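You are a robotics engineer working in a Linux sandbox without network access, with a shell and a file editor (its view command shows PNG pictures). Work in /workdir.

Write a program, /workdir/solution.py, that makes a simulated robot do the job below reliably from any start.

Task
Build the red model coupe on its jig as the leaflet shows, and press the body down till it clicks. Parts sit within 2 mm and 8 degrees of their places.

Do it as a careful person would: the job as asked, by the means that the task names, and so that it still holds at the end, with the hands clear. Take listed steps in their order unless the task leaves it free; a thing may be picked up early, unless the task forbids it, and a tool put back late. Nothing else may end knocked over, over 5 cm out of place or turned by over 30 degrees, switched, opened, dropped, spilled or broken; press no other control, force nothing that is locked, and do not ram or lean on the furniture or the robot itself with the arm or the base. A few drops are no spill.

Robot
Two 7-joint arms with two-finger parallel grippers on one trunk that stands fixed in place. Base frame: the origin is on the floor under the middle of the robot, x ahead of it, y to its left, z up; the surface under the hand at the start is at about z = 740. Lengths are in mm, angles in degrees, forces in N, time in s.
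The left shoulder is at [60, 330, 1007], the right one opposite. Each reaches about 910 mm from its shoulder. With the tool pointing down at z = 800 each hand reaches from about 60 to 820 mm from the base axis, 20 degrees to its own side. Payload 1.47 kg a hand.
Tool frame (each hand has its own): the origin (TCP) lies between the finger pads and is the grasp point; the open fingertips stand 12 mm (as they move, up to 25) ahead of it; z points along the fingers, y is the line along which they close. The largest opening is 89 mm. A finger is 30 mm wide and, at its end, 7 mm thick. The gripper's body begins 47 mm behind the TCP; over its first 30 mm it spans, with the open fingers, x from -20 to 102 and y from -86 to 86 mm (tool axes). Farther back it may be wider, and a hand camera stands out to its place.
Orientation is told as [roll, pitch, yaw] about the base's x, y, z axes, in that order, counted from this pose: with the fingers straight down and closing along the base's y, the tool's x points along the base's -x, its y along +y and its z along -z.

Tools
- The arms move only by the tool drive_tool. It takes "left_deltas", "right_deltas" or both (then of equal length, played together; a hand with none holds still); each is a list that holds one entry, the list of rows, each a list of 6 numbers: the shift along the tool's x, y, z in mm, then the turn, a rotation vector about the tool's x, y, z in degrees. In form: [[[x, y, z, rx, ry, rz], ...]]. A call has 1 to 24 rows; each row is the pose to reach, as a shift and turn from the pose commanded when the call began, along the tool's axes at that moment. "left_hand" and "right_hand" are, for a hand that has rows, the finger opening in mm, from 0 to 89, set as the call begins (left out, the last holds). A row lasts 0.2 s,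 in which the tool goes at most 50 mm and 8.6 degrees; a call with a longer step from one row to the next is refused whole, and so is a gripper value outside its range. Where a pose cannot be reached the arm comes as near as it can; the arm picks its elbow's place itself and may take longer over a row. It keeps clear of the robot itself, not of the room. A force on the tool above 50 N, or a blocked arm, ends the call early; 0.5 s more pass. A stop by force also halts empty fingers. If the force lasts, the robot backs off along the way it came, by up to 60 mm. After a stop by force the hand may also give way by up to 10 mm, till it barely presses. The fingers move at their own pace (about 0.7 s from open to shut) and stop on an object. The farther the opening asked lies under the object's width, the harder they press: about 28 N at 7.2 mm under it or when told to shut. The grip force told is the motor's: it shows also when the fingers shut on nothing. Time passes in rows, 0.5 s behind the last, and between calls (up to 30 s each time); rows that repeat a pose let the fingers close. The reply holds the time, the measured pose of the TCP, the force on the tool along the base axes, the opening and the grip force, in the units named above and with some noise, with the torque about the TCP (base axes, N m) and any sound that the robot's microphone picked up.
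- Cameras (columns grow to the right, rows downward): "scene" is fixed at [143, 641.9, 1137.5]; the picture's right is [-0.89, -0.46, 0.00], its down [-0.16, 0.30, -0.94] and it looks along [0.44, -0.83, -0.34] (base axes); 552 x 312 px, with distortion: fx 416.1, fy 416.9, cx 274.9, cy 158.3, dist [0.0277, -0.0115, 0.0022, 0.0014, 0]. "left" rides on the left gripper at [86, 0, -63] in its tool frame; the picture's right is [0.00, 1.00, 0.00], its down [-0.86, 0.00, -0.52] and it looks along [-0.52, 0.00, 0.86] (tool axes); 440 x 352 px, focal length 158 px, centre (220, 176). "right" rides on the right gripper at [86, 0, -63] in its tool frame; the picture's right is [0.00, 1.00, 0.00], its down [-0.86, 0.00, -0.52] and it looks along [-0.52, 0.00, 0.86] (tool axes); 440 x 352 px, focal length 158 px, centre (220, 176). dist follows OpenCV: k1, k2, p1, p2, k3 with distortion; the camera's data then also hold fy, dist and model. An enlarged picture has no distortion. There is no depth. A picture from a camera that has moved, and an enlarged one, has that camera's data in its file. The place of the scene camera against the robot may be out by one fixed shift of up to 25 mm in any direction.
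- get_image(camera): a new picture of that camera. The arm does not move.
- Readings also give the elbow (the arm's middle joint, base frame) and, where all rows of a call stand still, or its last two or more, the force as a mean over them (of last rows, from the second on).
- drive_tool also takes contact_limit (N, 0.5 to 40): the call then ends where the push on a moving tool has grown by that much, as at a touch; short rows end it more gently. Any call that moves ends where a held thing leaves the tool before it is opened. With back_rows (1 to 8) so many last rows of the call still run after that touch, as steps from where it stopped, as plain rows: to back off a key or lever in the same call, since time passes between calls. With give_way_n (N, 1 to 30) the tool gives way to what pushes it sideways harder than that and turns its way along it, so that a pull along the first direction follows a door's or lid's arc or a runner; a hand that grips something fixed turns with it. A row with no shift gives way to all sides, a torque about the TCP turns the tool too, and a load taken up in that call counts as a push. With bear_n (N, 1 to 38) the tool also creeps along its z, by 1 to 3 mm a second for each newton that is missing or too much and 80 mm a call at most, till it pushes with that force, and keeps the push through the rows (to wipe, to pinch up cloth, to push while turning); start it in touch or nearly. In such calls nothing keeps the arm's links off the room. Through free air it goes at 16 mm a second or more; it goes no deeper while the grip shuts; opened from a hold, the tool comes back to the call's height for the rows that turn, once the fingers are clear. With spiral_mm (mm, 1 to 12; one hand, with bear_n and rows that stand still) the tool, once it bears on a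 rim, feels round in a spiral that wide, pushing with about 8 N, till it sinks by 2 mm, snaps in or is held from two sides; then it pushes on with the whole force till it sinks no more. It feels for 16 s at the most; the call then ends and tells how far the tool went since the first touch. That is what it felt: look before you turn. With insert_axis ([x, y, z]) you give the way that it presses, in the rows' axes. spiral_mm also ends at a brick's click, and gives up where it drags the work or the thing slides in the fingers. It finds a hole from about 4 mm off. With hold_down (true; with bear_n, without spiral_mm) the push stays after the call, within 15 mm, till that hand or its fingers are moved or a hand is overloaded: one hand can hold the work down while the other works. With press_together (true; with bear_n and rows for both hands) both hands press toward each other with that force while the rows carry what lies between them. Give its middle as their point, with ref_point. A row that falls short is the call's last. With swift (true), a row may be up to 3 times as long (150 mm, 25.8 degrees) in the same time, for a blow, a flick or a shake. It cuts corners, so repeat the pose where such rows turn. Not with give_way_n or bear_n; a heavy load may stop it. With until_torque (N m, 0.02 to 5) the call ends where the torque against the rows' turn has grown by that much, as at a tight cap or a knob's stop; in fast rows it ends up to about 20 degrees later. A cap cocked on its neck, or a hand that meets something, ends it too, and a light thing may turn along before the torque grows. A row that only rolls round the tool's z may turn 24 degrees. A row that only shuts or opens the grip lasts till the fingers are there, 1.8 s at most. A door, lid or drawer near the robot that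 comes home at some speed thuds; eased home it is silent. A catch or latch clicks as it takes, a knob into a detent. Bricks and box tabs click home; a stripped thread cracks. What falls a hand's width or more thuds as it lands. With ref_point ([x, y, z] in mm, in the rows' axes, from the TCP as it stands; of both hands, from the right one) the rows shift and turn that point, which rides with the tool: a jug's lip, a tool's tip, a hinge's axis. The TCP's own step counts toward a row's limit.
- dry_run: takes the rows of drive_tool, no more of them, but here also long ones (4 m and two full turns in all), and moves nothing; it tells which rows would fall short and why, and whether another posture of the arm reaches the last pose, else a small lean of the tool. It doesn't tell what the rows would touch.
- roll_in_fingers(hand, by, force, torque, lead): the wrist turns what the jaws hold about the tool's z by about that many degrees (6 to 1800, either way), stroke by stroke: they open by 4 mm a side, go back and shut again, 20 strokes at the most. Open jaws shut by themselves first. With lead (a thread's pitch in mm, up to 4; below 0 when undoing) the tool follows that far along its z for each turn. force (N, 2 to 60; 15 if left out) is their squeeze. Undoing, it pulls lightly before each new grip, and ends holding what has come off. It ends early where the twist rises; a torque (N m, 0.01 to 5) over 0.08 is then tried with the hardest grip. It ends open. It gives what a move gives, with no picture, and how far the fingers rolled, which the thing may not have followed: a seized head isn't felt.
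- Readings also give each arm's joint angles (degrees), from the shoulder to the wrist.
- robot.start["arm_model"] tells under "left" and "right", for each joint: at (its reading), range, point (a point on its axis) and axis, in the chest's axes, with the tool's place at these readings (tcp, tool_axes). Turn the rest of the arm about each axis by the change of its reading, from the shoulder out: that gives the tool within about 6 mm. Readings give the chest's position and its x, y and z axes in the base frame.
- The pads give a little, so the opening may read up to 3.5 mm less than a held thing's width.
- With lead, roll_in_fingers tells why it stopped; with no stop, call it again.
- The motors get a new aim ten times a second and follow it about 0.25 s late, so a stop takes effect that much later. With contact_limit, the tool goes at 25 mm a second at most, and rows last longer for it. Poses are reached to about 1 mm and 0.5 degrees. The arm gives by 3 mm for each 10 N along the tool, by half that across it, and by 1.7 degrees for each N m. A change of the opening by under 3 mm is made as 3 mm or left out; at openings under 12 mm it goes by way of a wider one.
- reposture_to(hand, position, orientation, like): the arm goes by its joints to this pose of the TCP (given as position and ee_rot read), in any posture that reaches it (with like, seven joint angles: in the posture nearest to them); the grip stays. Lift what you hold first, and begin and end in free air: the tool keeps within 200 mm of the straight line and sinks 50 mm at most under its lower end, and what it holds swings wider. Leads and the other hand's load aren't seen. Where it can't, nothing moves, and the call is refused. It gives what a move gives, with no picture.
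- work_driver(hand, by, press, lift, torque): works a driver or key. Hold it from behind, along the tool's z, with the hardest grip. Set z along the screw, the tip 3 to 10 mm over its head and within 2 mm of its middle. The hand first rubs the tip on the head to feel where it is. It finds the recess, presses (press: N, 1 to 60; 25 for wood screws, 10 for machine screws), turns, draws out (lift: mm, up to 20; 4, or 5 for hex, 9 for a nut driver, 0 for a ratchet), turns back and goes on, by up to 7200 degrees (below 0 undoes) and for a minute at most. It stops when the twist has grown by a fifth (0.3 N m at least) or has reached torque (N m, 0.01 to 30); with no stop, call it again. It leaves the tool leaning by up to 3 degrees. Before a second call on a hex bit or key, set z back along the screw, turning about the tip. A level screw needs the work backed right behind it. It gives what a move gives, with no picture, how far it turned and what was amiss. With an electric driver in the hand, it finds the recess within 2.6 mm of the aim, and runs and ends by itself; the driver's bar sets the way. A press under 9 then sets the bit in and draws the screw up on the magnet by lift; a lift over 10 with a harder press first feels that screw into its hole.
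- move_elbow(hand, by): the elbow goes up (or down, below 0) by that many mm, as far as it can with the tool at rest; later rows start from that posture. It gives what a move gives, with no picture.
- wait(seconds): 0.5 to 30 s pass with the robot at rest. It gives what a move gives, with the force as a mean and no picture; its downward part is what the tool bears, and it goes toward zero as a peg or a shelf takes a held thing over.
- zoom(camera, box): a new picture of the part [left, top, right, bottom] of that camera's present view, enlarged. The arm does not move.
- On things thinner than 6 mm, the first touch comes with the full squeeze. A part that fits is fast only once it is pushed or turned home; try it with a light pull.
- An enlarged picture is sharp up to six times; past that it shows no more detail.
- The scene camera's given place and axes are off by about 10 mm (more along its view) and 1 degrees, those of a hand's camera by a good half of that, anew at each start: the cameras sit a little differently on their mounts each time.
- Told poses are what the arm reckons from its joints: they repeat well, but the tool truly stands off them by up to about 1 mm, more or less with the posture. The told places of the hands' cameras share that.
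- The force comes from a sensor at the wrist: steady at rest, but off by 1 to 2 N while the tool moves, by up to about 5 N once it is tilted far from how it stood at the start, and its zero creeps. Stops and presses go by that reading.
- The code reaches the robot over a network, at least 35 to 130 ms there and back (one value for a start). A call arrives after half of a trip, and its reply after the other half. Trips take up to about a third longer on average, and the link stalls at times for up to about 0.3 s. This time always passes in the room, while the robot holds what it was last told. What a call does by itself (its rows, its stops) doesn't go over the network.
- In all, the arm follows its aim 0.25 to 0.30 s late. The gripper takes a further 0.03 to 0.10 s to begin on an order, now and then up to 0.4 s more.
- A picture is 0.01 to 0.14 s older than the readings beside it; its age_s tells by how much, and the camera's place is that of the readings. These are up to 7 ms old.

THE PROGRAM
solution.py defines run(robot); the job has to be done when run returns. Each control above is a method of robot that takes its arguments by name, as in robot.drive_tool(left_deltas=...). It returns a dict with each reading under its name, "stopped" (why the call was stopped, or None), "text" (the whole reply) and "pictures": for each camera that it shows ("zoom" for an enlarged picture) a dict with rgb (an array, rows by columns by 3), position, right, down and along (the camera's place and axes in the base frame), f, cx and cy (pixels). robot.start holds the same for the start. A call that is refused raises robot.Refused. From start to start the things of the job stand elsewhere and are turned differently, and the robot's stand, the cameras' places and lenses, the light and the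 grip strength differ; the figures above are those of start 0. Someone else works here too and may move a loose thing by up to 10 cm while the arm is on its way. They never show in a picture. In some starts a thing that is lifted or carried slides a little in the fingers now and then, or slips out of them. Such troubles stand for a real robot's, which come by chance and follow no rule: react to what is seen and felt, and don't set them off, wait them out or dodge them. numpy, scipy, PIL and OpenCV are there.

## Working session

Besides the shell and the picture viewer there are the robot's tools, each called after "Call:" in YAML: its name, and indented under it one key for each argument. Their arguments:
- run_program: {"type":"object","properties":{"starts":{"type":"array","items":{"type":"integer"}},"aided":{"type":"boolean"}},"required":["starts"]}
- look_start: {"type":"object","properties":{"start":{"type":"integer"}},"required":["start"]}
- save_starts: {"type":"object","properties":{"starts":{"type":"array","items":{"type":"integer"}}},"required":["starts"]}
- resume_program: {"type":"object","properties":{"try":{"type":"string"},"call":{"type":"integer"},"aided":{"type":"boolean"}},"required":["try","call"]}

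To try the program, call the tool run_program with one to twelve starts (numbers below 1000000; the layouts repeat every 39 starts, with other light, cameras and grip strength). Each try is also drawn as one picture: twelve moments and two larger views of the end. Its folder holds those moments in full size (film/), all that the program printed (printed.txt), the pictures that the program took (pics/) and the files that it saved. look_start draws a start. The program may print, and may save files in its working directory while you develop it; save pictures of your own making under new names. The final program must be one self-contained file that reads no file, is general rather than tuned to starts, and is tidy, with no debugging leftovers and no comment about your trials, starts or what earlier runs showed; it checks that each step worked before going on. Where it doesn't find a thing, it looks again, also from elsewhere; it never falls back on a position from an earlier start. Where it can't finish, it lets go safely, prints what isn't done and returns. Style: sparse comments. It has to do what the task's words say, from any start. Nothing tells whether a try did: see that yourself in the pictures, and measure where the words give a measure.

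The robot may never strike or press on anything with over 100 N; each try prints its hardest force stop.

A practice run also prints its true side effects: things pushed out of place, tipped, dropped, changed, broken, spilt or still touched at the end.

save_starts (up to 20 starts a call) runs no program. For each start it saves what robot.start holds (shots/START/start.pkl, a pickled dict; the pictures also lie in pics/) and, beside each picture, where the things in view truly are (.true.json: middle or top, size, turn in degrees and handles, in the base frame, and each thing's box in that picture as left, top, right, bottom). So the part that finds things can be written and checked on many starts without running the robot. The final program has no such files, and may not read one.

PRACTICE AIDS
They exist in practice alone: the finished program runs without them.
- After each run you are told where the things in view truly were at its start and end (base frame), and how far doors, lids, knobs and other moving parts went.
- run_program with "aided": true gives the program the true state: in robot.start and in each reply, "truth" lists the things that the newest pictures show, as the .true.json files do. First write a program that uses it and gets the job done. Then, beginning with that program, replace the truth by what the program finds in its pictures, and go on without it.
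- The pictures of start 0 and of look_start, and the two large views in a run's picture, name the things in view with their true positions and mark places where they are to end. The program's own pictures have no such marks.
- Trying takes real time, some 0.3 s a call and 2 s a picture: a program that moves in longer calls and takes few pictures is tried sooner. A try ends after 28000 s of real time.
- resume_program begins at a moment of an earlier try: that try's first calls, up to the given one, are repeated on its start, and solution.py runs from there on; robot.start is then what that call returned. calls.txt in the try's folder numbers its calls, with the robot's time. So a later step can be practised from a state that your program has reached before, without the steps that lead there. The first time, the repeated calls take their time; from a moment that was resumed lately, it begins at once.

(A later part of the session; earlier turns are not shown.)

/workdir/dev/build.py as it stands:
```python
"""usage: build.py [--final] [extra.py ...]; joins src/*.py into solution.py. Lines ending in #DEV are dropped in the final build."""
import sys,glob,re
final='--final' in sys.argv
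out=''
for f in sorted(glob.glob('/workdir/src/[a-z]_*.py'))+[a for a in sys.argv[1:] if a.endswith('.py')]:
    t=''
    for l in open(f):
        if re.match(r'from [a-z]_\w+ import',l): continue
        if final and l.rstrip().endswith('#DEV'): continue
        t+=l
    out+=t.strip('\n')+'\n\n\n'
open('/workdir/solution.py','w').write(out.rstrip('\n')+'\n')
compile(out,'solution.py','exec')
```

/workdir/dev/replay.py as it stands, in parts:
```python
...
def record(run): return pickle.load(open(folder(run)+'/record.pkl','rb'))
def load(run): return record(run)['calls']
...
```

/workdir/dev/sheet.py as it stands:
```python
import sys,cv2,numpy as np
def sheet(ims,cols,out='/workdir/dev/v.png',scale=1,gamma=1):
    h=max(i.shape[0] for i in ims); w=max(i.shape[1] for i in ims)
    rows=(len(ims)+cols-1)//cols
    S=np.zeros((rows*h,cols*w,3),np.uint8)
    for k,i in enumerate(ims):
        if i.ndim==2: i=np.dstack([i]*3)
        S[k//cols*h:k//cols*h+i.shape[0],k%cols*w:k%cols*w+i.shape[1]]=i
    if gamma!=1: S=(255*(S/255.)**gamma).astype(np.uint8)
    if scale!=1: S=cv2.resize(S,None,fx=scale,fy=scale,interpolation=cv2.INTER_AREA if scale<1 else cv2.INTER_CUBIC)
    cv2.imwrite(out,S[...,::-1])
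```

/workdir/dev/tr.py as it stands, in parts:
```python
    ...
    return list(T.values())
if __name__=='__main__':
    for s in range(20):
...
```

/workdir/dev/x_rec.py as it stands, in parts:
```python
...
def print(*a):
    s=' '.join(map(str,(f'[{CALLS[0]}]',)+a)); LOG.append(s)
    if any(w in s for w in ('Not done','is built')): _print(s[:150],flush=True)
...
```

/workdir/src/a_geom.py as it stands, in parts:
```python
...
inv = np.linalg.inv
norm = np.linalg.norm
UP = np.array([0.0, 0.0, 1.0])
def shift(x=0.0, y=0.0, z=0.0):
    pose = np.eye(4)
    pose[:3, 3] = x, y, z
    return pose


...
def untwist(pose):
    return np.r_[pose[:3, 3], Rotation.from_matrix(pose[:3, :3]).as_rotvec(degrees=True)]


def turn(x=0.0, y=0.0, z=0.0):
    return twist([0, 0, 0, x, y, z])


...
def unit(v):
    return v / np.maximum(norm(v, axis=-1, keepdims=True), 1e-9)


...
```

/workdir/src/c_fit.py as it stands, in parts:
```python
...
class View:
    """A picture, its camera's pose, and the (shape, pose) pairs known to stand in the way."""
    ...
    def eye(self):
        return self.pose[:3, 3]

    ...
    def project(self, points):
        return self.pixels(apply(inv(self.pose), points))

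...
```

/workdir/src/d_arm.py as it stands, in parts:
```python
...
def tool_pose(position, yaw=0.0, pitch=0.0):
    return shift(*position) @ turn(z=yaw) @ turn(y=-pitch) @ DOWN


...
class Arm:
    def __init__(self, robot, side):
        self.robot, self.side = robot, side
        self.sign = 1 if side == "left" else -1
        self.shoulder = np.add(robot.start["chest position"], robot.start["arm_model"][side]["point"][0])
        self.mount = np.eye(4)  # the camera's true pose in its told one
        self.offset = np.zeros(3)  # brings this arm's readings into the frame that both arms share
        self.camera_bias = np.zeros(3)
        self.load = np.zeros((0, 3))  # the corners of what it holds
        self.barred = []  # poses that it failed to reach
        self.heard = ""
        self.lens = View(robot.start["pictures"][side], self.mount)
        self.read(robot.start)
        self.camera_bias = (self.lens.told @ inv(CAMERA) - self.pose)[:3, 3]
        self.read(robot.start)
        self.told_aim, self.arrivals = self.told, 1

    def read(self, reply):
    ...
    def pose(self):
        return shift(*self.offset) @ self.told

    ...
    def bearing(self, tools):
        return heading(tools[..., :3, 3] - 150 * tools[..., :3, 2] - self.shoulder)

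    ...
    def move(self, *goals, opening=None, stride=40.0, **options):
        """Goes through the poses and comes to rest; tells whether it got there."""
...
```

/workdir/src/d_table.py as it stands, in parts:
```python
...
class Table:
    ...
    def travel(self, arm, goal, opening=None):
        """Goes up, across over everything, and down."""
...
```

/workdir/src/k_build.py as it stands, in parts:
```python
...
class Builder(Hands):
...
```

```bash
cd /workdir && cat dev/replay.py && python3 - <<'E'
import pickle,numpy as np
for s in (0,3,6,8):
    L=pickle.load(open(f'runs/015_start{s}/record.pkl','rb'))['calls']
    for side in ('left','right'):
        e=np.array([r[f'{side}_elbow'] for n,k,r in L if f'{side}_elbow' in r]); print(s,side,e.min(0),e.max(0))
L=pickle.load(open('runs/015_start6/record.pkl','rb'))['calls']
for i in list(range(520,545,4))+list(range(590,602)):
    n,k,r=L[i]
    if 'right_elbow' in r: print(i,r['right_position'],r['right_ee_rot'],r['right_elbow'],r['right_joint angles'])
print(L[600][2]['text'])
E
```

```text
import sys,pickle,glob,cv2,json,numpy as np
sys.path[:0]=['/workdir/src','/workdir/dev']
np.set_printoptions(suppress=True,linewidth=200,legacy='1.25')
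from sheet import sheet
def folder(run):
    run=str(run)
    return sorted(glob.glob(f'/workdir/runs/{run}' if '_' in run else f'/workdir/runs/*_start{run}'))[-1]
def record(run): return pickle.load(open(folder(run)+'/record.pkl','rb'))
def load(run): return record(run)['calls']
import functools
@functools.cache
def files(run):
    z=sorted(glob.glob(folder(run)+'/pics/*_zoom.png'),key=lambda f:int(f.split('/')[-1].split('_')[0]))
    return dict(zip([i for i,c in enumerate(load(run)) if c[0]=='zoom'],z))
def pic(run,n,k='zoom'): return cv2.imread(files(run)[n] if n else f'{folder(run)}/pics/000_{k}.png')[...,::-1]
class End(BaseException): pass
class Replay:
    replay=True
    class Refused(Exception): pass
    def __init__(s,run,stop=None):
        s.run=run; s.L=load(run)[:stop]; s.n=0; s.start=s.get(0)
    def get(s,n):
        rep=dict(s.L[n][2])
        rep['pictures']={k:dict(p,rgb=pic(s.run,n,k)) for k,p in rep['pictures'].items()}
        return rep
    def __getattr__(s,name):
        def call(**kw):
            s.n+=1
            if s.n>=len(s.L) or s.L[s.n][0]!=name: raise End(s.n,name)
            if 'refused' in s.L[s.n][2]: raise s.Refused(s.L[s.n][2]['refused'])
            return s.get(s.n)
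        return call
def overlay(v,items,gamma=.7,s=1,flip=False,text=None):
    from c_fit import Edges,apply
    im=(255*(v.rgb/255.)**gamma).astype('u1'); im=cv2.resize(im,None,fx=s,fy=s,interpolation=cv2.INTER_CUBIC)
    for sh,T in items:
        e=Edges(sh,v,T,.6,3000); px=(v.project(apply(T,e.points))+.5)*s-.5
        ok=e.weights(e.offset,max(.6*e.scale,2))/np.maximum(e.length,1e-3)>.2
        for q,o in zip(px,ok): im[int(round(q[1])):int(round(q[1]))+1+(s>1.4),int(round(q[0])):int(round(q[0]))+1+(s>1.4)]=(0,255,255) if o else (255,0,255)
    im=np.ascontiguousarray(im[::-1,::-1]) if flip else im
    if text: cv2.putText(im,text,(3,14),0,.5,(0,0,0),3); cv2.putText(im,text,(3,14),0,.5,(255,255,0),1)
    return im
0 left [ -96.8   99.  1109. ] [ 323.9  496.1 1304. ]
0 right [ -98.1 -495.1 1108.8] [ 318.9  -91.  1303. ]
3 left [ -96.2  118.  1104.2] [ 319.9  515.1 1304. ]
3 right [ -96.1 -494.  1134.2] [ 323.1  -96.1 1300.9]
6 left [ -95.1   42.9 1041.1] [ 334.9  487.  1294.2]
6 right [ -95.1 -574.1 1092. ] [ 342.   -80.8 1304.1]
8 left [ -13.   108.  1009.1] [ 357.2  622.1 1300.9]
8 right [ -96.1 -548.  1089.1] [ 336.8 -123.  1302.9]
520 [570.0, 5.5, 835.6] [-0.2, 0.1, 120.0] [310.2, -319.1, 1168.0] [172.2, -51.3, -122.4, 88.1, -46.0, 66.5, 119.2]
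540 [559.3, -212.3, 789.8] [-0.3, 0.3, 173.9] [264.0, -496.1, 1147.2] [129.6, -58.9, -104.9, 113.7, -65.3, 65.4, 59.9]
544 [581.0, -24.4, 810.0] [0.2, 0.4, -89.4] [341.1, -376.1, 1093.9] [160.3, -70.6, -101.7, 89.1, -70.1, 78.8, -25.0]
590 [581.4, -23.7, 810.0] [-0.3, 0.0, -90.4] [341.0, -372.0, 1095.9] [161.2, -70.2, -102.4, 88.1, -69.2, 79.2, -24.6]
593 [580.7, -24.6, 816.8] [-0.3, 0.0, -90.4] [340.1, -373.0, 1098.9] [160.9, -69.7, -101.9, 88.2, -68.7, 79.7, -24.7]
594 [401.6, 17.9, 776.7] [-0.1, 0.3, -80.4] [331.2, -389.8, 1115.1] [156.7, -66.7, -99.9, 118.6, -73.1, 70.6, -9.3]
597 [401.8, 18.4, 766.1] [-0.1, 0.2, -80.4] [333.1, -388.0, 1110.9] [157.3, -67.3, -101.4, 118.5, -74.2, 69.7, -8.9]
598 [401.8, 18.4, 766.1] [-0.1, 0.2, -80.4] [333.1, -388.0, 1110.9] [157.3, -67.3, -101.4, 118.5, -74.2, 69.7, -8.9]
599 [402.4, 17.5, 788.0] [-0.1, 0.3, -80.4] [328.1, -392.0, 1120.0] [156.2, -65.7, -98.7, 118.6, -71.7, 71.3, -9.8]
600 [366.9, -196.5, 906.5] [0.2, 1.0, -111.8] [157.9, -574.1, 1147.0] [101.5, -65.9, -65.0, 144.7, -56.5, 82.6, 1.6]
601 [364.6, -194.6, 910.2] [0.1, 1.4, -111.4] [156.0, -573.1, 1149.9] [101.1, -65.3, -64.2, 144.8, -55.5, 82.1, 1.0]
clock: 954.4
left_position: [330.2, 438.5, 981.2]
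left_ee_rot: [-0.2, -0.2, 173.5]
left_contact_force: [-0.5, 0.1, -0.6]
left_ft_torque: [0.0, -0.07, -0.01]
left_opening: 88.9
left_grip_force: 0.1
left_joint angles: [31.6, -51.0, -40.6, 144.7, -31.1, 80.3, 2.6]
left_elbow: [-94.9, 465.0, 1222.1]
right_position: [366.9, -196.5, 906.5]
right_ee_rot: [0.2, 1.0, -111.8]
right_contact_force: [0.5, -0.1, -0.5]
right_ft_torque: [0.04, 0.07, 0.0]
right_opening: 61.6
right_grip_force: 0.0
right_joint angles: [101.5, -65.9, -65.0, 144.7, -56.5, 82.6, 1.6]
right_elbow: [157.9, -574.1, 1147.0]
right joints allow a turn about the tool's z of: [210.0, -190.0]
the right forearm leant on something, up to 55 N
chest position: [-0.1, 0.5, 1007.3]
chest axes: [[1.0, 0.0, 0.0001], [0.0, 1.0, -0.0006], [-0.0001, 0.0006, 1.0]]
hardest press of base, trunk or arm so far: 45 N
stops so far: 1
stopped in row 11 (right hand): the arm was blocked (forearm on something outside); the commanded pose is now the measured one
```

View /workdir/runs/015_start6/film.png

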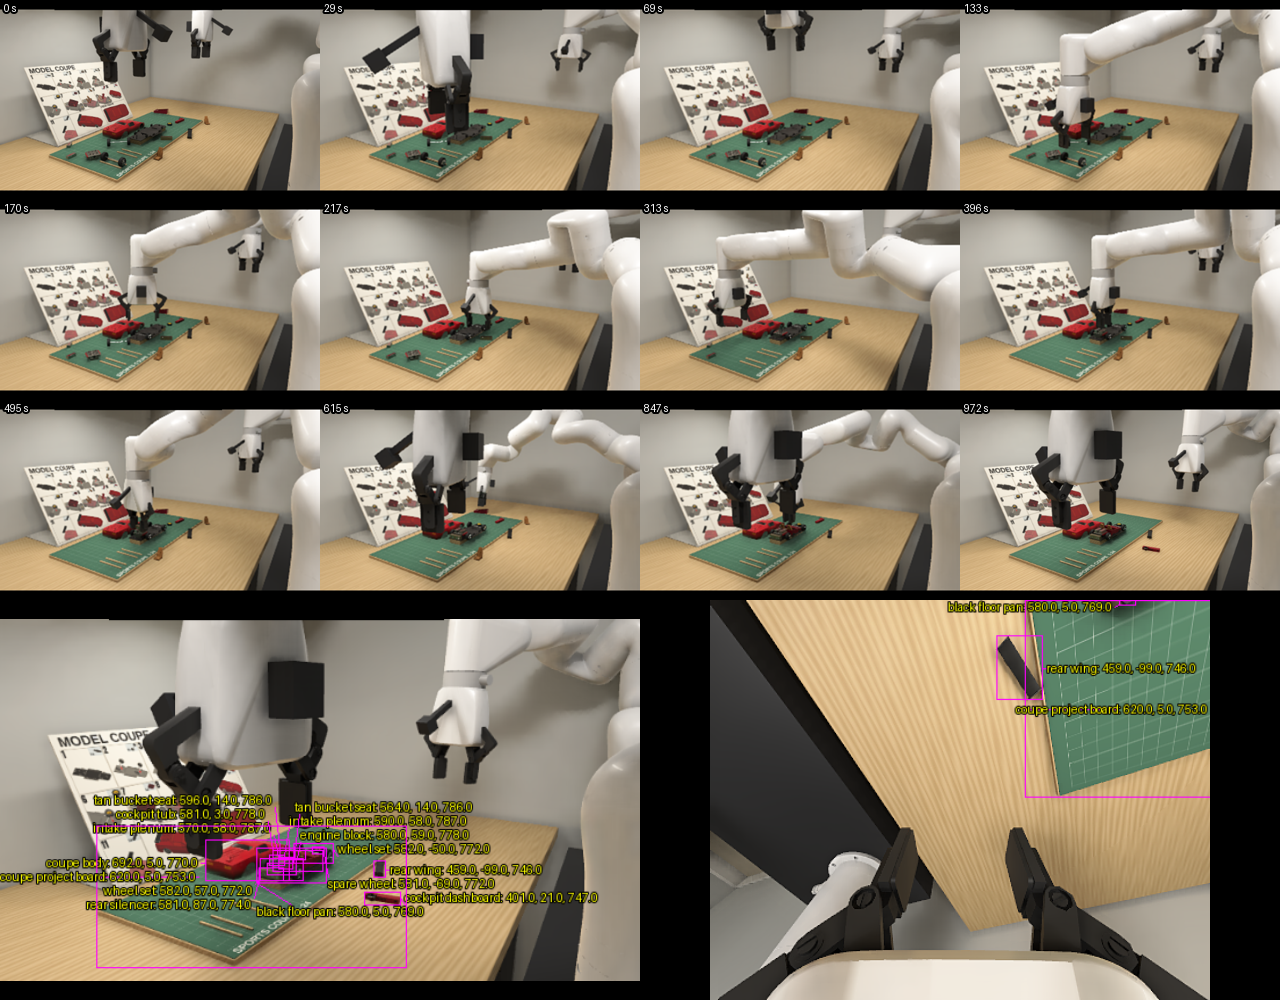

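```bash
cd /workdir && cat > dev/elb.py <<'E'
import sys; from replay import *
import matplotlib; matplotlib.use('Agg'); import matplotlib.pyplot as plt
from a_geom import *
runs=sys.argv[1].split(',')
fig,ax=plt.subplots(len(runs),2,figsize=(16,2.6*len(runs)),squeeze=False)
for a,run in zip(ax,runs):
    L=load(run); st=L[0][2]
    for x,side in zip(a,('left','right')):
        sg=1 if side=='left' else -1
        S=np.add(st['chest position'],st['arm_model'][side]['point'][0]); rows=[]
        for i,(n,k,r) in enumerate(L):
            if f'{side}_elbow' not in r: continue
            ro,pi,ya=r[f'{side}_ee_rot']; T=shift(*r[f'{side}_position'])@turn(z=ya)@turn(y=pi)@turn(x=ro)@turn(y=180)
            W=T[:3,3]-247*T[:3,2]; u=unit(W-S); up=unit(UP-u*u[2]); out=np.cross(up,u)*sg
            e=np.array(r[f'{side}_elbow'])-S; q=r[f'{side}_joint angles']
            rows.append((i,np.degrees(np.arctan2(e@out,e@up)),q[0],q[6],(e[1]+S[1])*sg/4,norm(W-S)/4))
        rows=np.array(rows); x.plot(rows[:,0],rows[:,1],'k',lw=2); x.plot(rows[:,0],rows[:,2:],lw=.7); x.grid(); x.set_title(run+' '+side,fontsize=8)
ax[0,0].legend(['swivel','q1','q7','elbow y/4','reach/4'],fontsize=6)
plt.tight_layout(); plt.savefig('/workdir/dev/v.png',dpi=90)
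E
python3 -c "import matplotlib" 2>&1; cd dev && python3 elb.py 015_start0,015_start3,015_start6,015_start8; cd ..; python3 - <<'E'
import pickle,glob,json
L=pickle.load(open('runs/015_start8/record.pkl','rb'))['calls']
print(L[0][2]['arm_model']['right'])
print(L[141][2]['text'].split('\n')[-5:])
print(L[554][2]['right_elbow'])
import sys; sys.path.insert(0,'dev')
for s in range(20):
    for f in glob.glob(f'shots/{s}/pics/*scene.true.json'):
        t=json.load(open(f)); t=t if isinstance(t,list) else t.get('things',t)
        print(s,[ (x.get('middle'),x.get('turn')) for x in t if 'pan' in x['name']],end=' ')
E
```

```text
Traceback (most recent call last):
  File "<string>", line 1, in <module>
    import matplotlib
ModuleNotFoundError: No module named 'matplotlib'
{'at': [56.66, -10.99, -27.61, 118.66, -5.37, 71.21, -148.76], 'range': [[-175.0, 175.0], [-116.0, 118.0], [-175.0, 175.0], [-3.0, 181.0], [-175.0, 175.0], [-95.0, 178.0], [-175.0, 175.0]], 'point': [[60.0, -330.0, 0.0], [60.0, -330.0, 0.0], [29.3, -376.7, 287.6], [74.7, -351.9, 296.5], [377.0, -177.2, 259.0], [377.0, -177.2, 259.0], [442.0, -137.8, 162.0]], 'axis': [[0.0, 0.0, 1.0], [-0.8354, 0.5496, 0.0], [-0.1047, -0.1592, 0.9817], [-0.4902, 0.8671, 0.0883], [0.8095, 0.4905, -0.3226], [-0.5183, 0.8552, -0.0002], [-0.0003, -0.0004, -1.0]], 'slides': [False, False, False, False, False, False, False], 'tcp': [441.9, -137.9, 12.2], 'tool_axes': [[-1.0, 0.0004, 0.0003], [0.0004, 1.0, -0.0004], [-0.0003, -0.0004, -1.0]]}
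['right_joint angles: [36.8, -55.3, -44.1, 144.3, -35.0, 83.0, -33.3]', 'right_elbow: [-94.0, -491.0, 1205.0]', "left joints allow a turn about the tool's z of: [150.0, -190.0]", 'chest position: [-0.0, -0.0, 1006.9]', 'chest axes: [[1.0, 0.0, 0.0], [0.0, 1.0, 0.0], [0.0, 0.0, 1.0]]']
[121.1, -548.0, 1199.8]
0 [(None, None)] 1 [(None, None)] 2 [(None, None)] 3 [(None, None)] 4 [(None, None)] 5 [(None, None)] 6 [(None, None)] 7 [(None, None)] 8 [(None, None)] 9 [(None, None)] 10 [(None, None)] 11 [(None, None)] 12 [(None, None)] 13 [(None, None)] 14 [(None, None)] 15 [(None, None)] 16 [(None, None)] 17 [(None, None)] 18 [(None, None)] 19 [(None, None)] Traceback (most recent call last):
  File "/workdir/dev/elb.py", line 2, in <module>
    import matplotlib; matplotlib.use('Agg'); import matplotlib.pyplot as plt
    ^^^^^^^^^^^^^^^^^
ModuleNotFoundError: No module named 'matplotlib'
```

```bash
cd /workdir && cat > dev/elb.py <<'E'
import sys; from replay import *
from a_geom import *
def series(run,side):
    L=load(run); st=L[0][2]; sg=1 if side=='left' else -1
    S=np.add(st['chest position'],st['arm_model'][side]['point'][0]); rows=[]
    for i,(n,k,r) in enumerate(L):
        if f'{side}_elbow' not in r: continue
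        ro,pi,ya=r[f'{side}_ee_rot']; T=shift(*r[f'{side}_position'])@turn(z=ya)@turn(y=pi)@turn(x=ro)@turn(y=180)
        W=T[:3,3]-247*T[:3,2]; u=unit(W-S); up=unit(UP-u*u[2]); out=np.cross(up,u)*sg
        e=np.array(r[f'{side}_elbow'])-S; q=r[f'{side}_joint angles']
        rows.append((i,np.degrees(np.arctan2(e@out,e@up)),q[0],q[6],(e[1]+S[1])*sg/4,norm(W-S)/4))
    return np.array(rows)
if __name__=='__main__':
    ims=[]
    for run in sys.argv[1].split(','):
        row=[]
        for side in('left','right'):
            R=series(run,side); im=np.full((250,760,3),255,'u1'); k=740/R[-1,0]
            for y in range(-180,181,60): cv2.line(im,(0,int(125-y*.66)),(760,int(125-y*.66)),(210,210,210)); cv2.putText(im,str(y),(0,int(125-y*.66)),0,.3,(0,0,0))
            for j,c in zip((3,2,4,5,1),((230,200,150),(0,160,0),(0,0,255),(200,0,200),(0,0,0))): cv2.polylines(im,[np.c_[15+R[:,0]*k,125-R[:,j]*.66].astype('i4')],False,c,1+(j==1))
            cv2.putText(im,run+' '+side,(300,245),0,.45,(0,0,0)); row.append(im)
        ims.append(np.hstack(row))
    cv2.imwrite('/workdir/dev/v.png',np.vstack(ims))
E
cd dev && python3 elb.py 015_start0,015_start3,015_start6,015_start8; cd ..; cat dev/tr.py; python3 - <<'E'
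import pickle,glob,json
for s in range(20):
    for f in glob.glob(f'shots/{s}/pics/*scene.true.json'):
        t=json.load(open(f)); t=t if isinstance(t,list) else t.get('things',t)
        print(s,[list(x.values())[1:4:2] for x in t if 'pan' in x['name']],end=' ')
L=pickle.load(open('runs/015_start8/record.pkl','rb'))['calls']
print([l for l in L[141][2]['text'].split('\n') if 'reach' in l])
print(L[0][2]['arm_model']['left'])
E
```

```text
import json,glob,pickle
def truth(s):
    T={}
    for f in glob.glob(f'/workdir/shots/{s}/pics/*.true.json'):
        for t in json.load(open(f))['things']:
            T[(t['name'],tuple(t['centre']))]=t
    return list(T.values())
if __name__=='__main__':
    for s in range(20):
        st=pickle.load(open(f'/workdir/shots/{s}/start.pkl','rb'))
        print('==',s,st['left_position'],st['right_position'],st['chest position'],st['pictures']['scene']['position'])
        print('; '.join(f"{t['name'].split()[-1] if t['name']!='wheel set' else 'axle'} {int(t['centre'][0])},{int(t['centre'][1])},{int(t['foot_top_z'][0])} y{int(t['yaw'])}"+(f" t{t['tilt']}" if t.get('tilt') else '') for t in sorted(truth(s),key=lambda t:t['name'])))
0 [[[580.0, -95.0, 769.0], -90.0]] 1 [[[580.0, 5.0, 769.0], -90.0]] 2 [[[630.0, -145.0, 769.0], -90.0]] 3 [[[580.0, -95.0, 769.0], -90.0]] 4 [[[580.0, -95.0, 769.0], -90.0]] 5 [[[630.0, -145.0, 769.0], -90.0]] 6 [[[580.0, 5.0, 769.0], -90.0]] 7 [[[630.0, -95.0, 769.0], -90.0]] 8 [[[580.0, 5.0, 769.0], -90.0]] 9 [[[580.0, -95.0, 769.0], -90.0]] 10 [[[580.0, -95.0, 769.0], -90.0]] 11 [[[630.0, -145.0, 769.0], -90.0]] 12 [[[630.0, -45.0, 769.0], -90.0]] 13 [[[580.0, -145.0, 769.0], -90.0]] 14 [[[580.0, -45.0, 769.0], -90.0]] 15 [[[580.0, -95.0, 769.0], -90.0]] 16 [[[630.0, -45.0, 769.0], -90.0]] 17 [[[630.0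, -95.0, 769.0], -90.0]] 18 [[[580.0, 5.0, 769.0], -90.0]] 19 [[[580.0, 5.0, 769.0], -90.0]] ['left hand out of reach, approached as far as the arm can: row 1 (row 1: joint 1 at its end (1 is at the shoulder); short by 2.0 mm and 3.0 degrees)']
{'at': [60.86, -25.51, -22.37, 117.16, -9.43, 86.67, -138.93], 'range': [[-175.0, 175.0], [-116.0, 118.0], [-175.0, 175.0], [-3.0, 181.0], [-175.0, 175.0], [-95.0, 178.0], [-175.0, 175.0]], 'point': [[60.0, 330.0, 0.0], [60.0, 330.0, 0.0], [-1.5, 440.2, 264.4], [37.3, 411.7, 285.3], [306.9, 193.9, 342.0], [306.9, 193.9, 342.0], [364.3, 144.0, 245.0]], 'axis': [[0.0, 0.0, -1.0], [0.8734, 0.487, 0.0], [0.2098, -0.3762, -0.9025], [0.6404, 0.7503, -0.1639], [-0.7531, 0.6554, 0.0575], [0.6565, 0.7544, -0.0004], [-0.0002, 0.0007, 1.0]], 'slides': [False, False, False, False, False, False, False], 'tcp': [364.3, 143.9, 95.2], 'tool_axes': [[-1.0, -0.0006, -0.0002], [-0.0006, 1.0, -0.0007], [0.0002, -0.0007, -1.0]]}
```

View /workdir/dev/v.png

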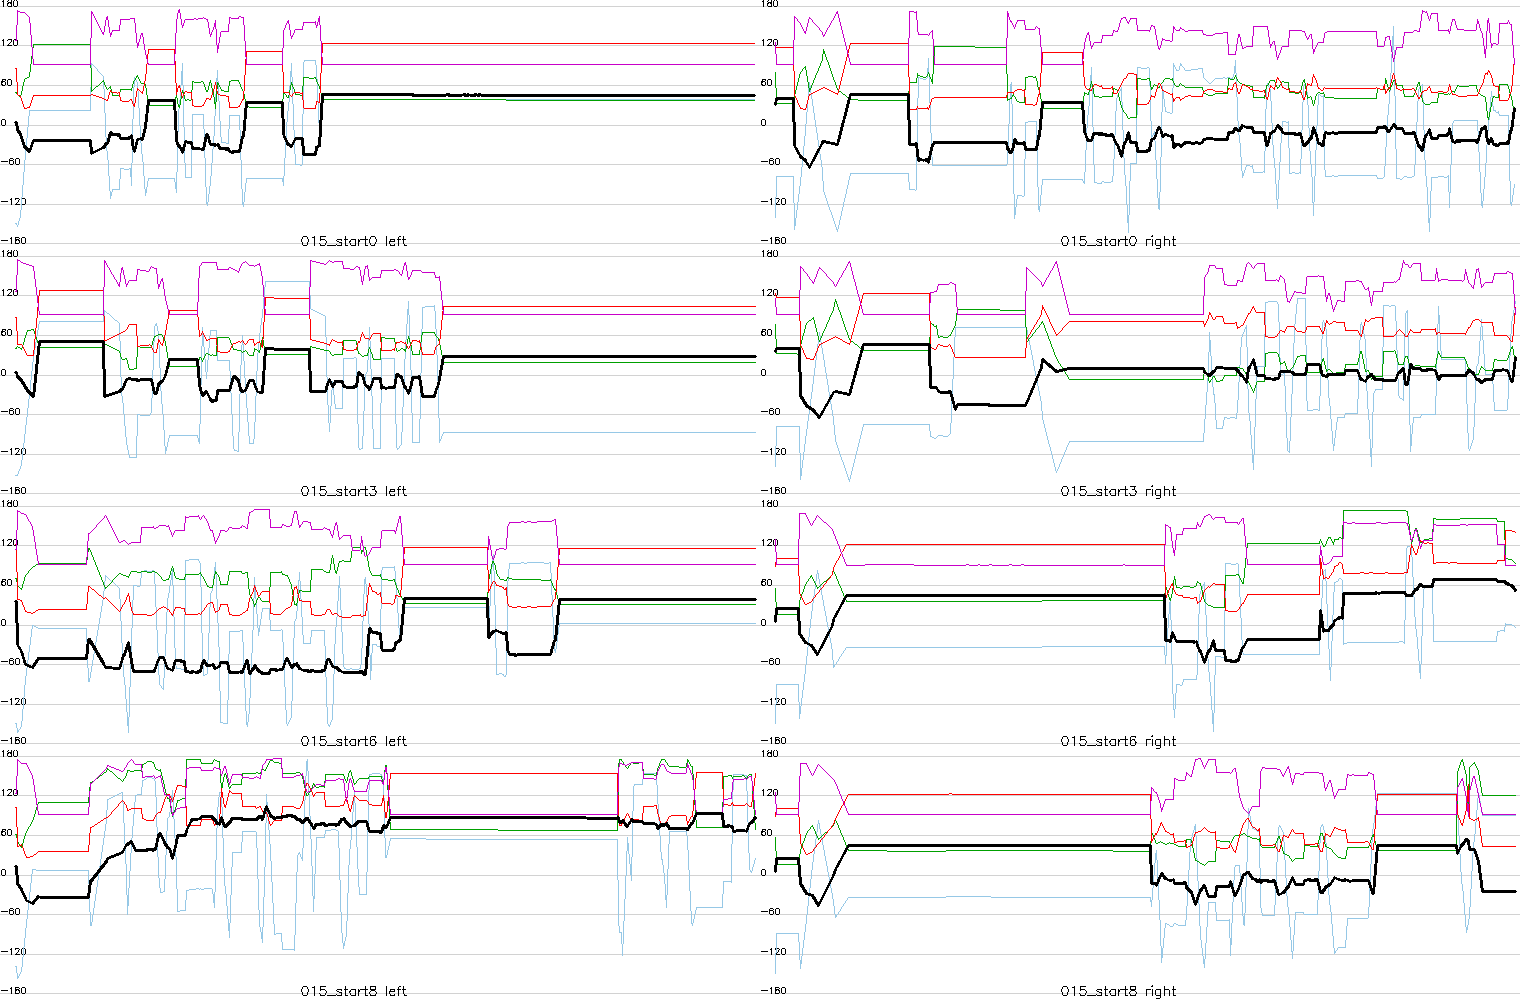

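```bash
cd /workdir && cat src/e_cal.py | sed -n 1,125p; cd dev; python3 - <<'E'
from replay import *
from c_fit import *
ims=[]
for s in (6,8,18,0):
    st=pickle.load(open(f'/workdir/shots/{s}/start.pkl','rb'))
    v=View(st['pictures']['right'],np.eye(4))
    xs=np.arange(1000,100,-2.5); ys=np.arange(100,-900,-2.5)
    P=np.dstack([*np.meshgrid(xs,ys,indexing='ij'),np.full((len(xs),len(ys)),740.)])
    im=cv2.remap(v.rgb,v.project(P).astype('f4'),None,cv2.INTER_LINEAR)
    for y in range(-800,-400,100):
        c=int((100-y)/2.5); cv2.line(im,(c,0),(c,25),(255,0,0)); cv2.putText(im,str(y),(c-15,37),0,.3,(255,0,0)); im[::6,c]=(255,0,0)
    ims.append(im)
cv2.imwrite('v.png',np.hstack(ims)[...,::-1])
E
```

```text
from d_table import *  #DEV

# ---------------------------------------------------------------- finding the jig and truing the cameras


def find_jig(table, arm):
    """The floor pan's rough pose, from the green board that it stands on."""
    for x, y in ((480, -60), (420, 120), (420, -240)):
        table.travel(arm, tool_pose([x, y, 1100], arm.bearing(shift(x, y)) + 30 * arm.sign, -10), WIDEST)
        view = arm.look_wide()
        mask = cv2.morphologyEx(greenish(view.tone).astype(np.uint8), cv2.MORPH_CLOSE, np.ones((3, 3)))
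        outlines, _ = cv2.findContours(mask, cv2.RETR_EXTERNAL, cv2.CHAIN_APPROX_NONE)
        if not outlines:
            continue
        rim = view.on_level(max(outlines, key=cv2.contourArea)[:, 0], TABLE_HEIGHT + MAT_Z - TABLE_Z)
        centre, size, yaw = cv2.minAreaRect(rim[:, :2].astype(np.float32))
        if norm(sorted(size, reverse=True) - np.ptp(BOARD_BOUNDS, axis=0)) > 50:
            continue
        yaw += 90 * (size[0] < size[1])
        guesses = [shift(*centre, TABLE_HEIGHT - TABLE_Z) @ turn(z=yaw + way) @ shift(*-BOARD_BOUNDS.mean(0)) for way in (0, 180)]
        view = arm.look(np.vstack([apply(guess, PAN.corners) for guess in guesses]), 15)
        fits = [refine(PAN, [view], pose, (4, 3, 2, 1), (5, 5, 1, 0.01, 0.01, 2)) for pose in search(PAN, [view], guesses, lattice(24, 2), 1.2)]
        jig = max(fits, key=lambda pose: edge_support(PAN, [view], pose))
        if edge_support(PAN, [view], jig) > 0.25:
            return jig
    raise Stuck("the jig was not found")


def calibrate(table, arm, jig):
    """Finds how the camera sits on the hand from views of the pan and the fingers; returns the pan's pose."""
    pans, fingers = [], []
    for yaw, slant, pitch, opening in ((20, 5, -10, 30), (80, 40, 20, 60), (180, 15, 0, WIDEST)):
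        eye = jig[:3, 3] + apply(turn(z=yaw * arm.sign) @ turn(y=-slant), 190 * UP)
        table.travel(arm, arm.eased(arm.viewpoint(eye, yaw * arm.sign, pitch), jig[:3, 3]), opening)
        pans += [arm.look(apply(jig, box(0, 92 * end, -38, 38, 0, 8)), 12) for end in SIDES]
        fingers.append(arm.look(np.vstack([apply(pose, FINGER.points) for pose in finger_poses(arm.pose, arm.opening)]), 8))
        fingers[-1].blockers = []

    def seen_pans(numbers):
        return [inv(view.told @ twist(numbers[:6])) @ nudge(jig, np.r_[numbers[6:9] + numbers[10 + i // 2 * 3:][:3], 0, 0, numbers[9]])
                for i, view in enumerate(pans)]

    def layout(numbers):
        items = [(PAN, view, view.pose @ pose) for view, pose in zip(pans, seen_pans(numbers))]
        for view in fingers:
            tool = view.pose @ inv(CAMERA @ twist(numbers[:6]))
            items += [(FINGER, view, pose) for pose in finger_poses(tool, view.opening)]
        return items

    def supports(numbers, of):
        return [edge_support(shape, [view], pose) for shape, view, pose in layout(numbers) if shape is of]

    def misses(numbers):
        gaps = [untwist(inv(fit) @ pose) / [0.5, 0.5, 0.5, 0.3, 0.3, 0.2] for fit, pose in zip(fits, seen_pans(numbers)[::2])]
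        return np.concatenate(gaps + [numbers / slack])

    fits = []
    for pair in zip(pans[::2], pans[1::2]):
        guesses = [shift(*along * unit(pair[0].eye - jig[:3, 3])) @ jig @ turn(z=yaw) for along in range(-24, 25, 3) for yaw in (-3, -1.5, 0, 1.5, 3)]
        tries = [refine(PAN, pair, pose, (4, 3, 2.5, 2, 1, 0.6), (10, 10, 10, 2, 2, 2)) for pose in search(PAN, pair, guesses, lattice(36, 2), 1.2, 3)]
        if DEBUG: print([(untwist(t).round(1).tolist(), round(edge_support(PAN, pair, t), 2)) for t in tries])  #DEV
        fits.append(inv(pair[0].pose) @ max(tries, key=lambda pose: edge_support(PAN, pair, pose)))
    slack = np.array([5] * 3 + [1] * 3 + [15] * 3 + [3] + [0.2] * 9, float)
    numbers = least_squares(misses, np.zeros(len(slack)), loss="soft_l1").x
    slide = np.zeros(len(slack))  # the pan alone hardly tells the camera's place along the fingers
    slide[:3], slide[8] = CAMERA[2, :3], -1
    numbers = max((numbers + along * slide for along in np.arange(-10, 10, 0.5)), key=lambda n: sum(supports(n, FINGER)))
    numbers = adjust(layout, slack, (1.5, 1.5, 1.2, 0.8, 0.6, 0.4, 0.4), numbers)
    support = supports(numbers, PAN) + supports(numbers, FINGER)
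    print("cal", arm.side, numbers[:6].round(1), abs(numbers[10:]).max().round(2), min(support[:6]).round(2), min(support[6:]).round(2))  #DEV
    if DEBUG: DEBUG(layout(numbers))  #DEV
    if min(support) < 0.25 or min(support[6:]) < 0.42:
        return None
    arm.mount = twist(numbers[:6])
    return nudge(jig, np.r_[numbers[6:9], 0, 0, numbers[9]])


def overview(arm, low, high, z, grain=0.6):
    """One picture of a patch of the table as if taken straight down, put together from enlarged ones."""
    eye = (arm.pose @ CAMERA @ arm.mount)[:3, 3]
    width, height = ((high - low)[::-1] / grain).astype(int)
    picture = dict(rgb=np.zeros((height, width, 3)), position=eye, right=[0, 1, 0], down=[1, 0, 0], along=[0, 0, -1],
                   f=(eye[2] - z) / grain, cx=(eye[1] - low[1]) / grain, cy=(eye[0] - low[0]) / grain)
    whole = View(picture, np.eye(4))
    grid = np.dstack(np.meshgrid(np.arange(width), np.arange(height))).astype(np.float32)
    marks = np.float32([(0.3, 0.3), (0.7, 0.3), (0.7, 0.7), (0.3, 0.7)] * whole.size)

    def pixels_in(view):
        return cv2.perspectiveTransform(grid, cv2.getPerspectiveTransform(marks, np.float32(view.project(whole.on_level(marks, z)))))

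    wide = arm.look_wide()
    coarse = sample(wide.rgb, pixels_in(wide)).astype(np.float32)
    total, weight = 1e-3 * coarse, np.full((height, width, 1), 1e-3, np.float32)
    xs, ys = (np.linspace(a, b, int(np.ceil((b - a) / (300 * grain))) + 1) for a, b in zip(low, high))
    for (x0, x1), (y0, y1) in itertools.product(zip(xs, xs[1:]), zip(ys, ys[1:])):
        tile = arm.look(box(x0, x1, y0, y1, z, z), 6)
        pixels = pixels_in(tile)
        room = np.minimum(pixels, tile.size.astype(np.float32) - 1 - pixels)
        share = np.clip(np.minimum(room[..., :1], room[..., 1:]), 0, 12)
        fine = sample(tile.rgb, pixels).astype(np.float32)
        inside = share[..., 0] > 0
        if inside.any():
            total += share * fine * np.median((coarse[inside][::7] + 1) / (fine[inside][::7] + 1), axis=0)
            weight += share
    whole = View(dict(picture, rgb=np.clip(total / weight, 0, 255)), np.eye(4))
    whole.source = wide
    return whole


def vantage(table, arm, eye, points):
    """A pose in reach, with the camera near the eye, that shows most of the points; and its cost."""
    options = []
    lens = arm.lens
    for pull, yaw, pitch in itertools.product((0, 0.08, 0.16, 0.3), range(0, 360, 30), (-15, -5, 5, 15)):
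        tool = arm.viewpoint(eye + pull * (arm.shoulder - eye), yaw, pitch)
        if table.admits(arm, tool):
            lens.pose, lens.blockers = tool @ CAMERA, [(FINGER, pose) for pose in finger_poses(tool, WIDEST)]
            swing = abs(arm.wrist_turn(tool) - arm.wrist_turn(arm.pose))
            options.append((1 - lens.shows(points).mean() + pull / 2 + swing / 6000, tool))
    return min(options, key=lambda option: option[0], default=(np.inf, None))
```

View /workdir/dev/v.png

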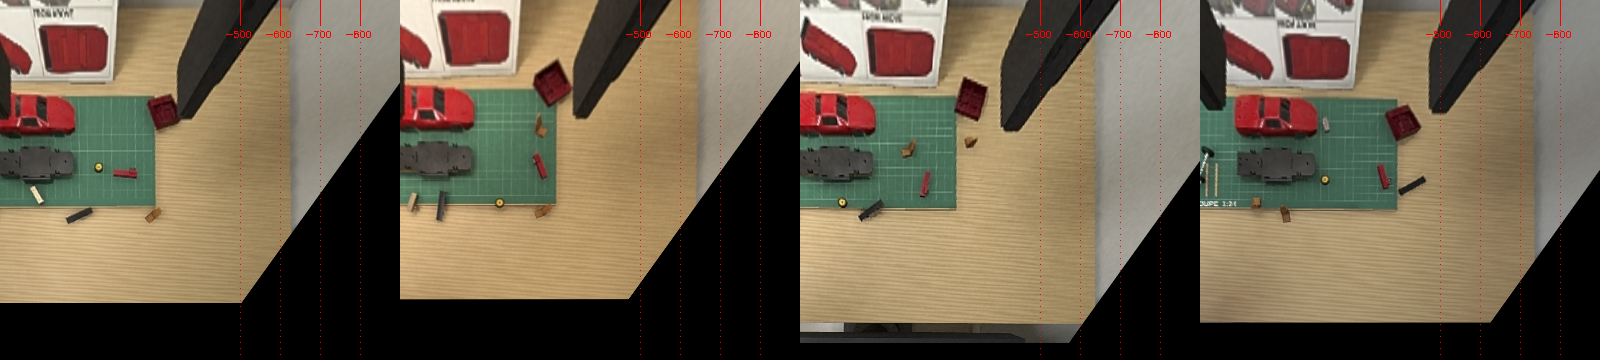

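```bash
cd /workdir && cat > dev/x_t.py <<'E'
def run(robot):
    b=Builder(robot); R,L=b.arms; t=b.table
    def show(w,a):
        print(w,a.side[0],a.reply['clock'],a.pose[:3,3].round(1),untwist(inv(a.aim)@a.pose).round(1),np.round(a.reply[a.side+'_joint angles']).astype(int),np.round(a.reply[a.side+'_elbow']),[l[:110] for l in a.reply["text"].split("\n") if not l.startswith(("left_", "right_", "chest", "clock")) and "joints allow" not in l])
    def rep(a,p,q7=0):
        T=tool_pose(p); be=a.bearing(T); yaw=(be+180+a.sign*q7+180)%360-180
        try:
            a.read(robot.reposture_to(hand=a.side,position=list(map(float,p)),orientation=[0,0,float(yaw)],like=[float(-a.sign*be),-20,0,125,0,75,q7]))
        except robot.Refused as e: print('refused',e); return
        a.told_aim=shift(*a.camera_bias)@tool_pose(p,yaw); show('rep',a); a.move(a.aim); show('still',a)
    def elbow(a,by=200):
        try: a.read(robot.move_elbow(hand=a.side,by=by))
        except robot.Refused as e: print('refused',e); return
        show('elbow',a); a.move(a.aim); show('still',a)
    show('start',R); show('start',L)
    rep(L,[360,430,1000]); rep(R,[360,-430,1000])
    for p,y in (([450,0,900],-90),([600,0,900],170),([400,-250,900],120),([600,-400,900],-100),([400,20,900],-90),([367,-200,900],-110),([580,0,900],150)):
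        t.travel(R,tool_pose(p,y)); show('go',R)
    elbow(R)
    t.travel(R,tool_pose([330,-440,980],160)); show('park',R)
    t.travel(R,tool_pose([450,0,900],-90)); show('go',R); elbow(R)
    t.travel(R,tool_pose([600,0,900],-90)); show('go',R); elbow(R)
    t.travel(R,tool_pose([500,-330,900],-130)); show('go',R); elbow(R)
    t.travel(R,tool_pose([600,0,950],-90)); show('go',R)
    rep(R,[360,-430,1000])
    for p,y in (([450,-100,900],90),([600,-100,900],170),([400,250,900],120),([600,300,900],-100),([400,20,900],90),([580,0,900],150)):
        t.travel(L,tool_pose(p,y)); show('go',L); elbow(L)
    rep(L,[360,430,1000],60)
E
python3 dev/build.py dev/x_t.py dev/x_rec.py
```

```text
(no output)
```

Call:
run_program:
  starts: [0]

```text
start 0: the program ran to its end; ended at 125 s after 49 calls; force stops 0; side effects: none; picture: runs/016_start0/film.png
truly, at the start (base frame, mm): wheel set middle [518.0, 179.0, 763.0], turned -48.0 degrees; wheel set middle [577.0, 79.0, 763.0], turned -108.0 degrees; engine block middle [678.0, 172.0, 760.0], turned -169.0 degrees; intake plenum middle [621.0, 237.0, 744.0], turned 80.0 degrees; intake plenum middle [684.0, -211.0, 754.0], turned 11.0 degrees; rear silencer middle [605.0, 148.0, 756.0], turned 117.0 degrees; spare wheel middle [550.0, -210.0, 754.0], turned -80.0 degrees; cockpit tub middle [694.0, -398.0, 759.0], turned 27.0 degrees; tan bucket seat middle [490.0, -45.0, 766.0], turned 1.0 degrees; tan bucket seat middle [465.0, -113.0, 756.0], turned -170.0 degrees; cockpit dashboard middle [560.0, -354.0, 757.0], turned 106.0 degrees; rear wing middle [542.0, -424.0, 746.0], turned -150.0 degrees; coupe body middle [692.0, -95.0, 770.0], turned -90.0 degrees; black floor pan middle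 [580.0, -95.0, 769.0], turned -90.0 degrees; coupe project board middle [620.0, -95.0, 753.0], turned -90.0 degrees
truly, at the end (base frame, mm): wheel set middle [518.0, 179.0, 763.0], turned -48.0 degrees; wheel set middle [577.0, 79.0, 763.0], turned -108.0 degrees; engine block middle [678.0, 172.0, 760.0], turned -169.0 degrees; intake plenum middle [621.0, 237.0, 744.0], turned 80.0 degrees; intake plenum middle [684.0, -211.0, 754.0], turned 11.0 degrees; rear silencer middle [605.0, 148.0, 756.0], turned 117.0 degrees; spare wheel middle [550.0, -210.0, 754.0], turned -80.0 degrees; cockpit tub middle [694.0, -398.0, 759.0], turned 27.0 degrees; tan bucket seat middle [490.0, -45.0, 766.0], turned 1.0 degrees; tan bucket seat middle [465.0, -113.0, 756.0], turned -170.0 degrees; cockpit dashboard middle [560.0, -354.0, 757.0], turned 106.0 degrees; rear wing middle [542.0, -424.0, 746.0], turned -150.0 degrees; coupe body middle [692.0, -95.0, 770.0], turned -90.0 degrees; folded blue t-shirt middle [554.0, 602.0, 771.0], turned -89.0 degrees; folded blue t-shirt middle [563.0, 607.0, 750.0], turned -91.0 degrees
```

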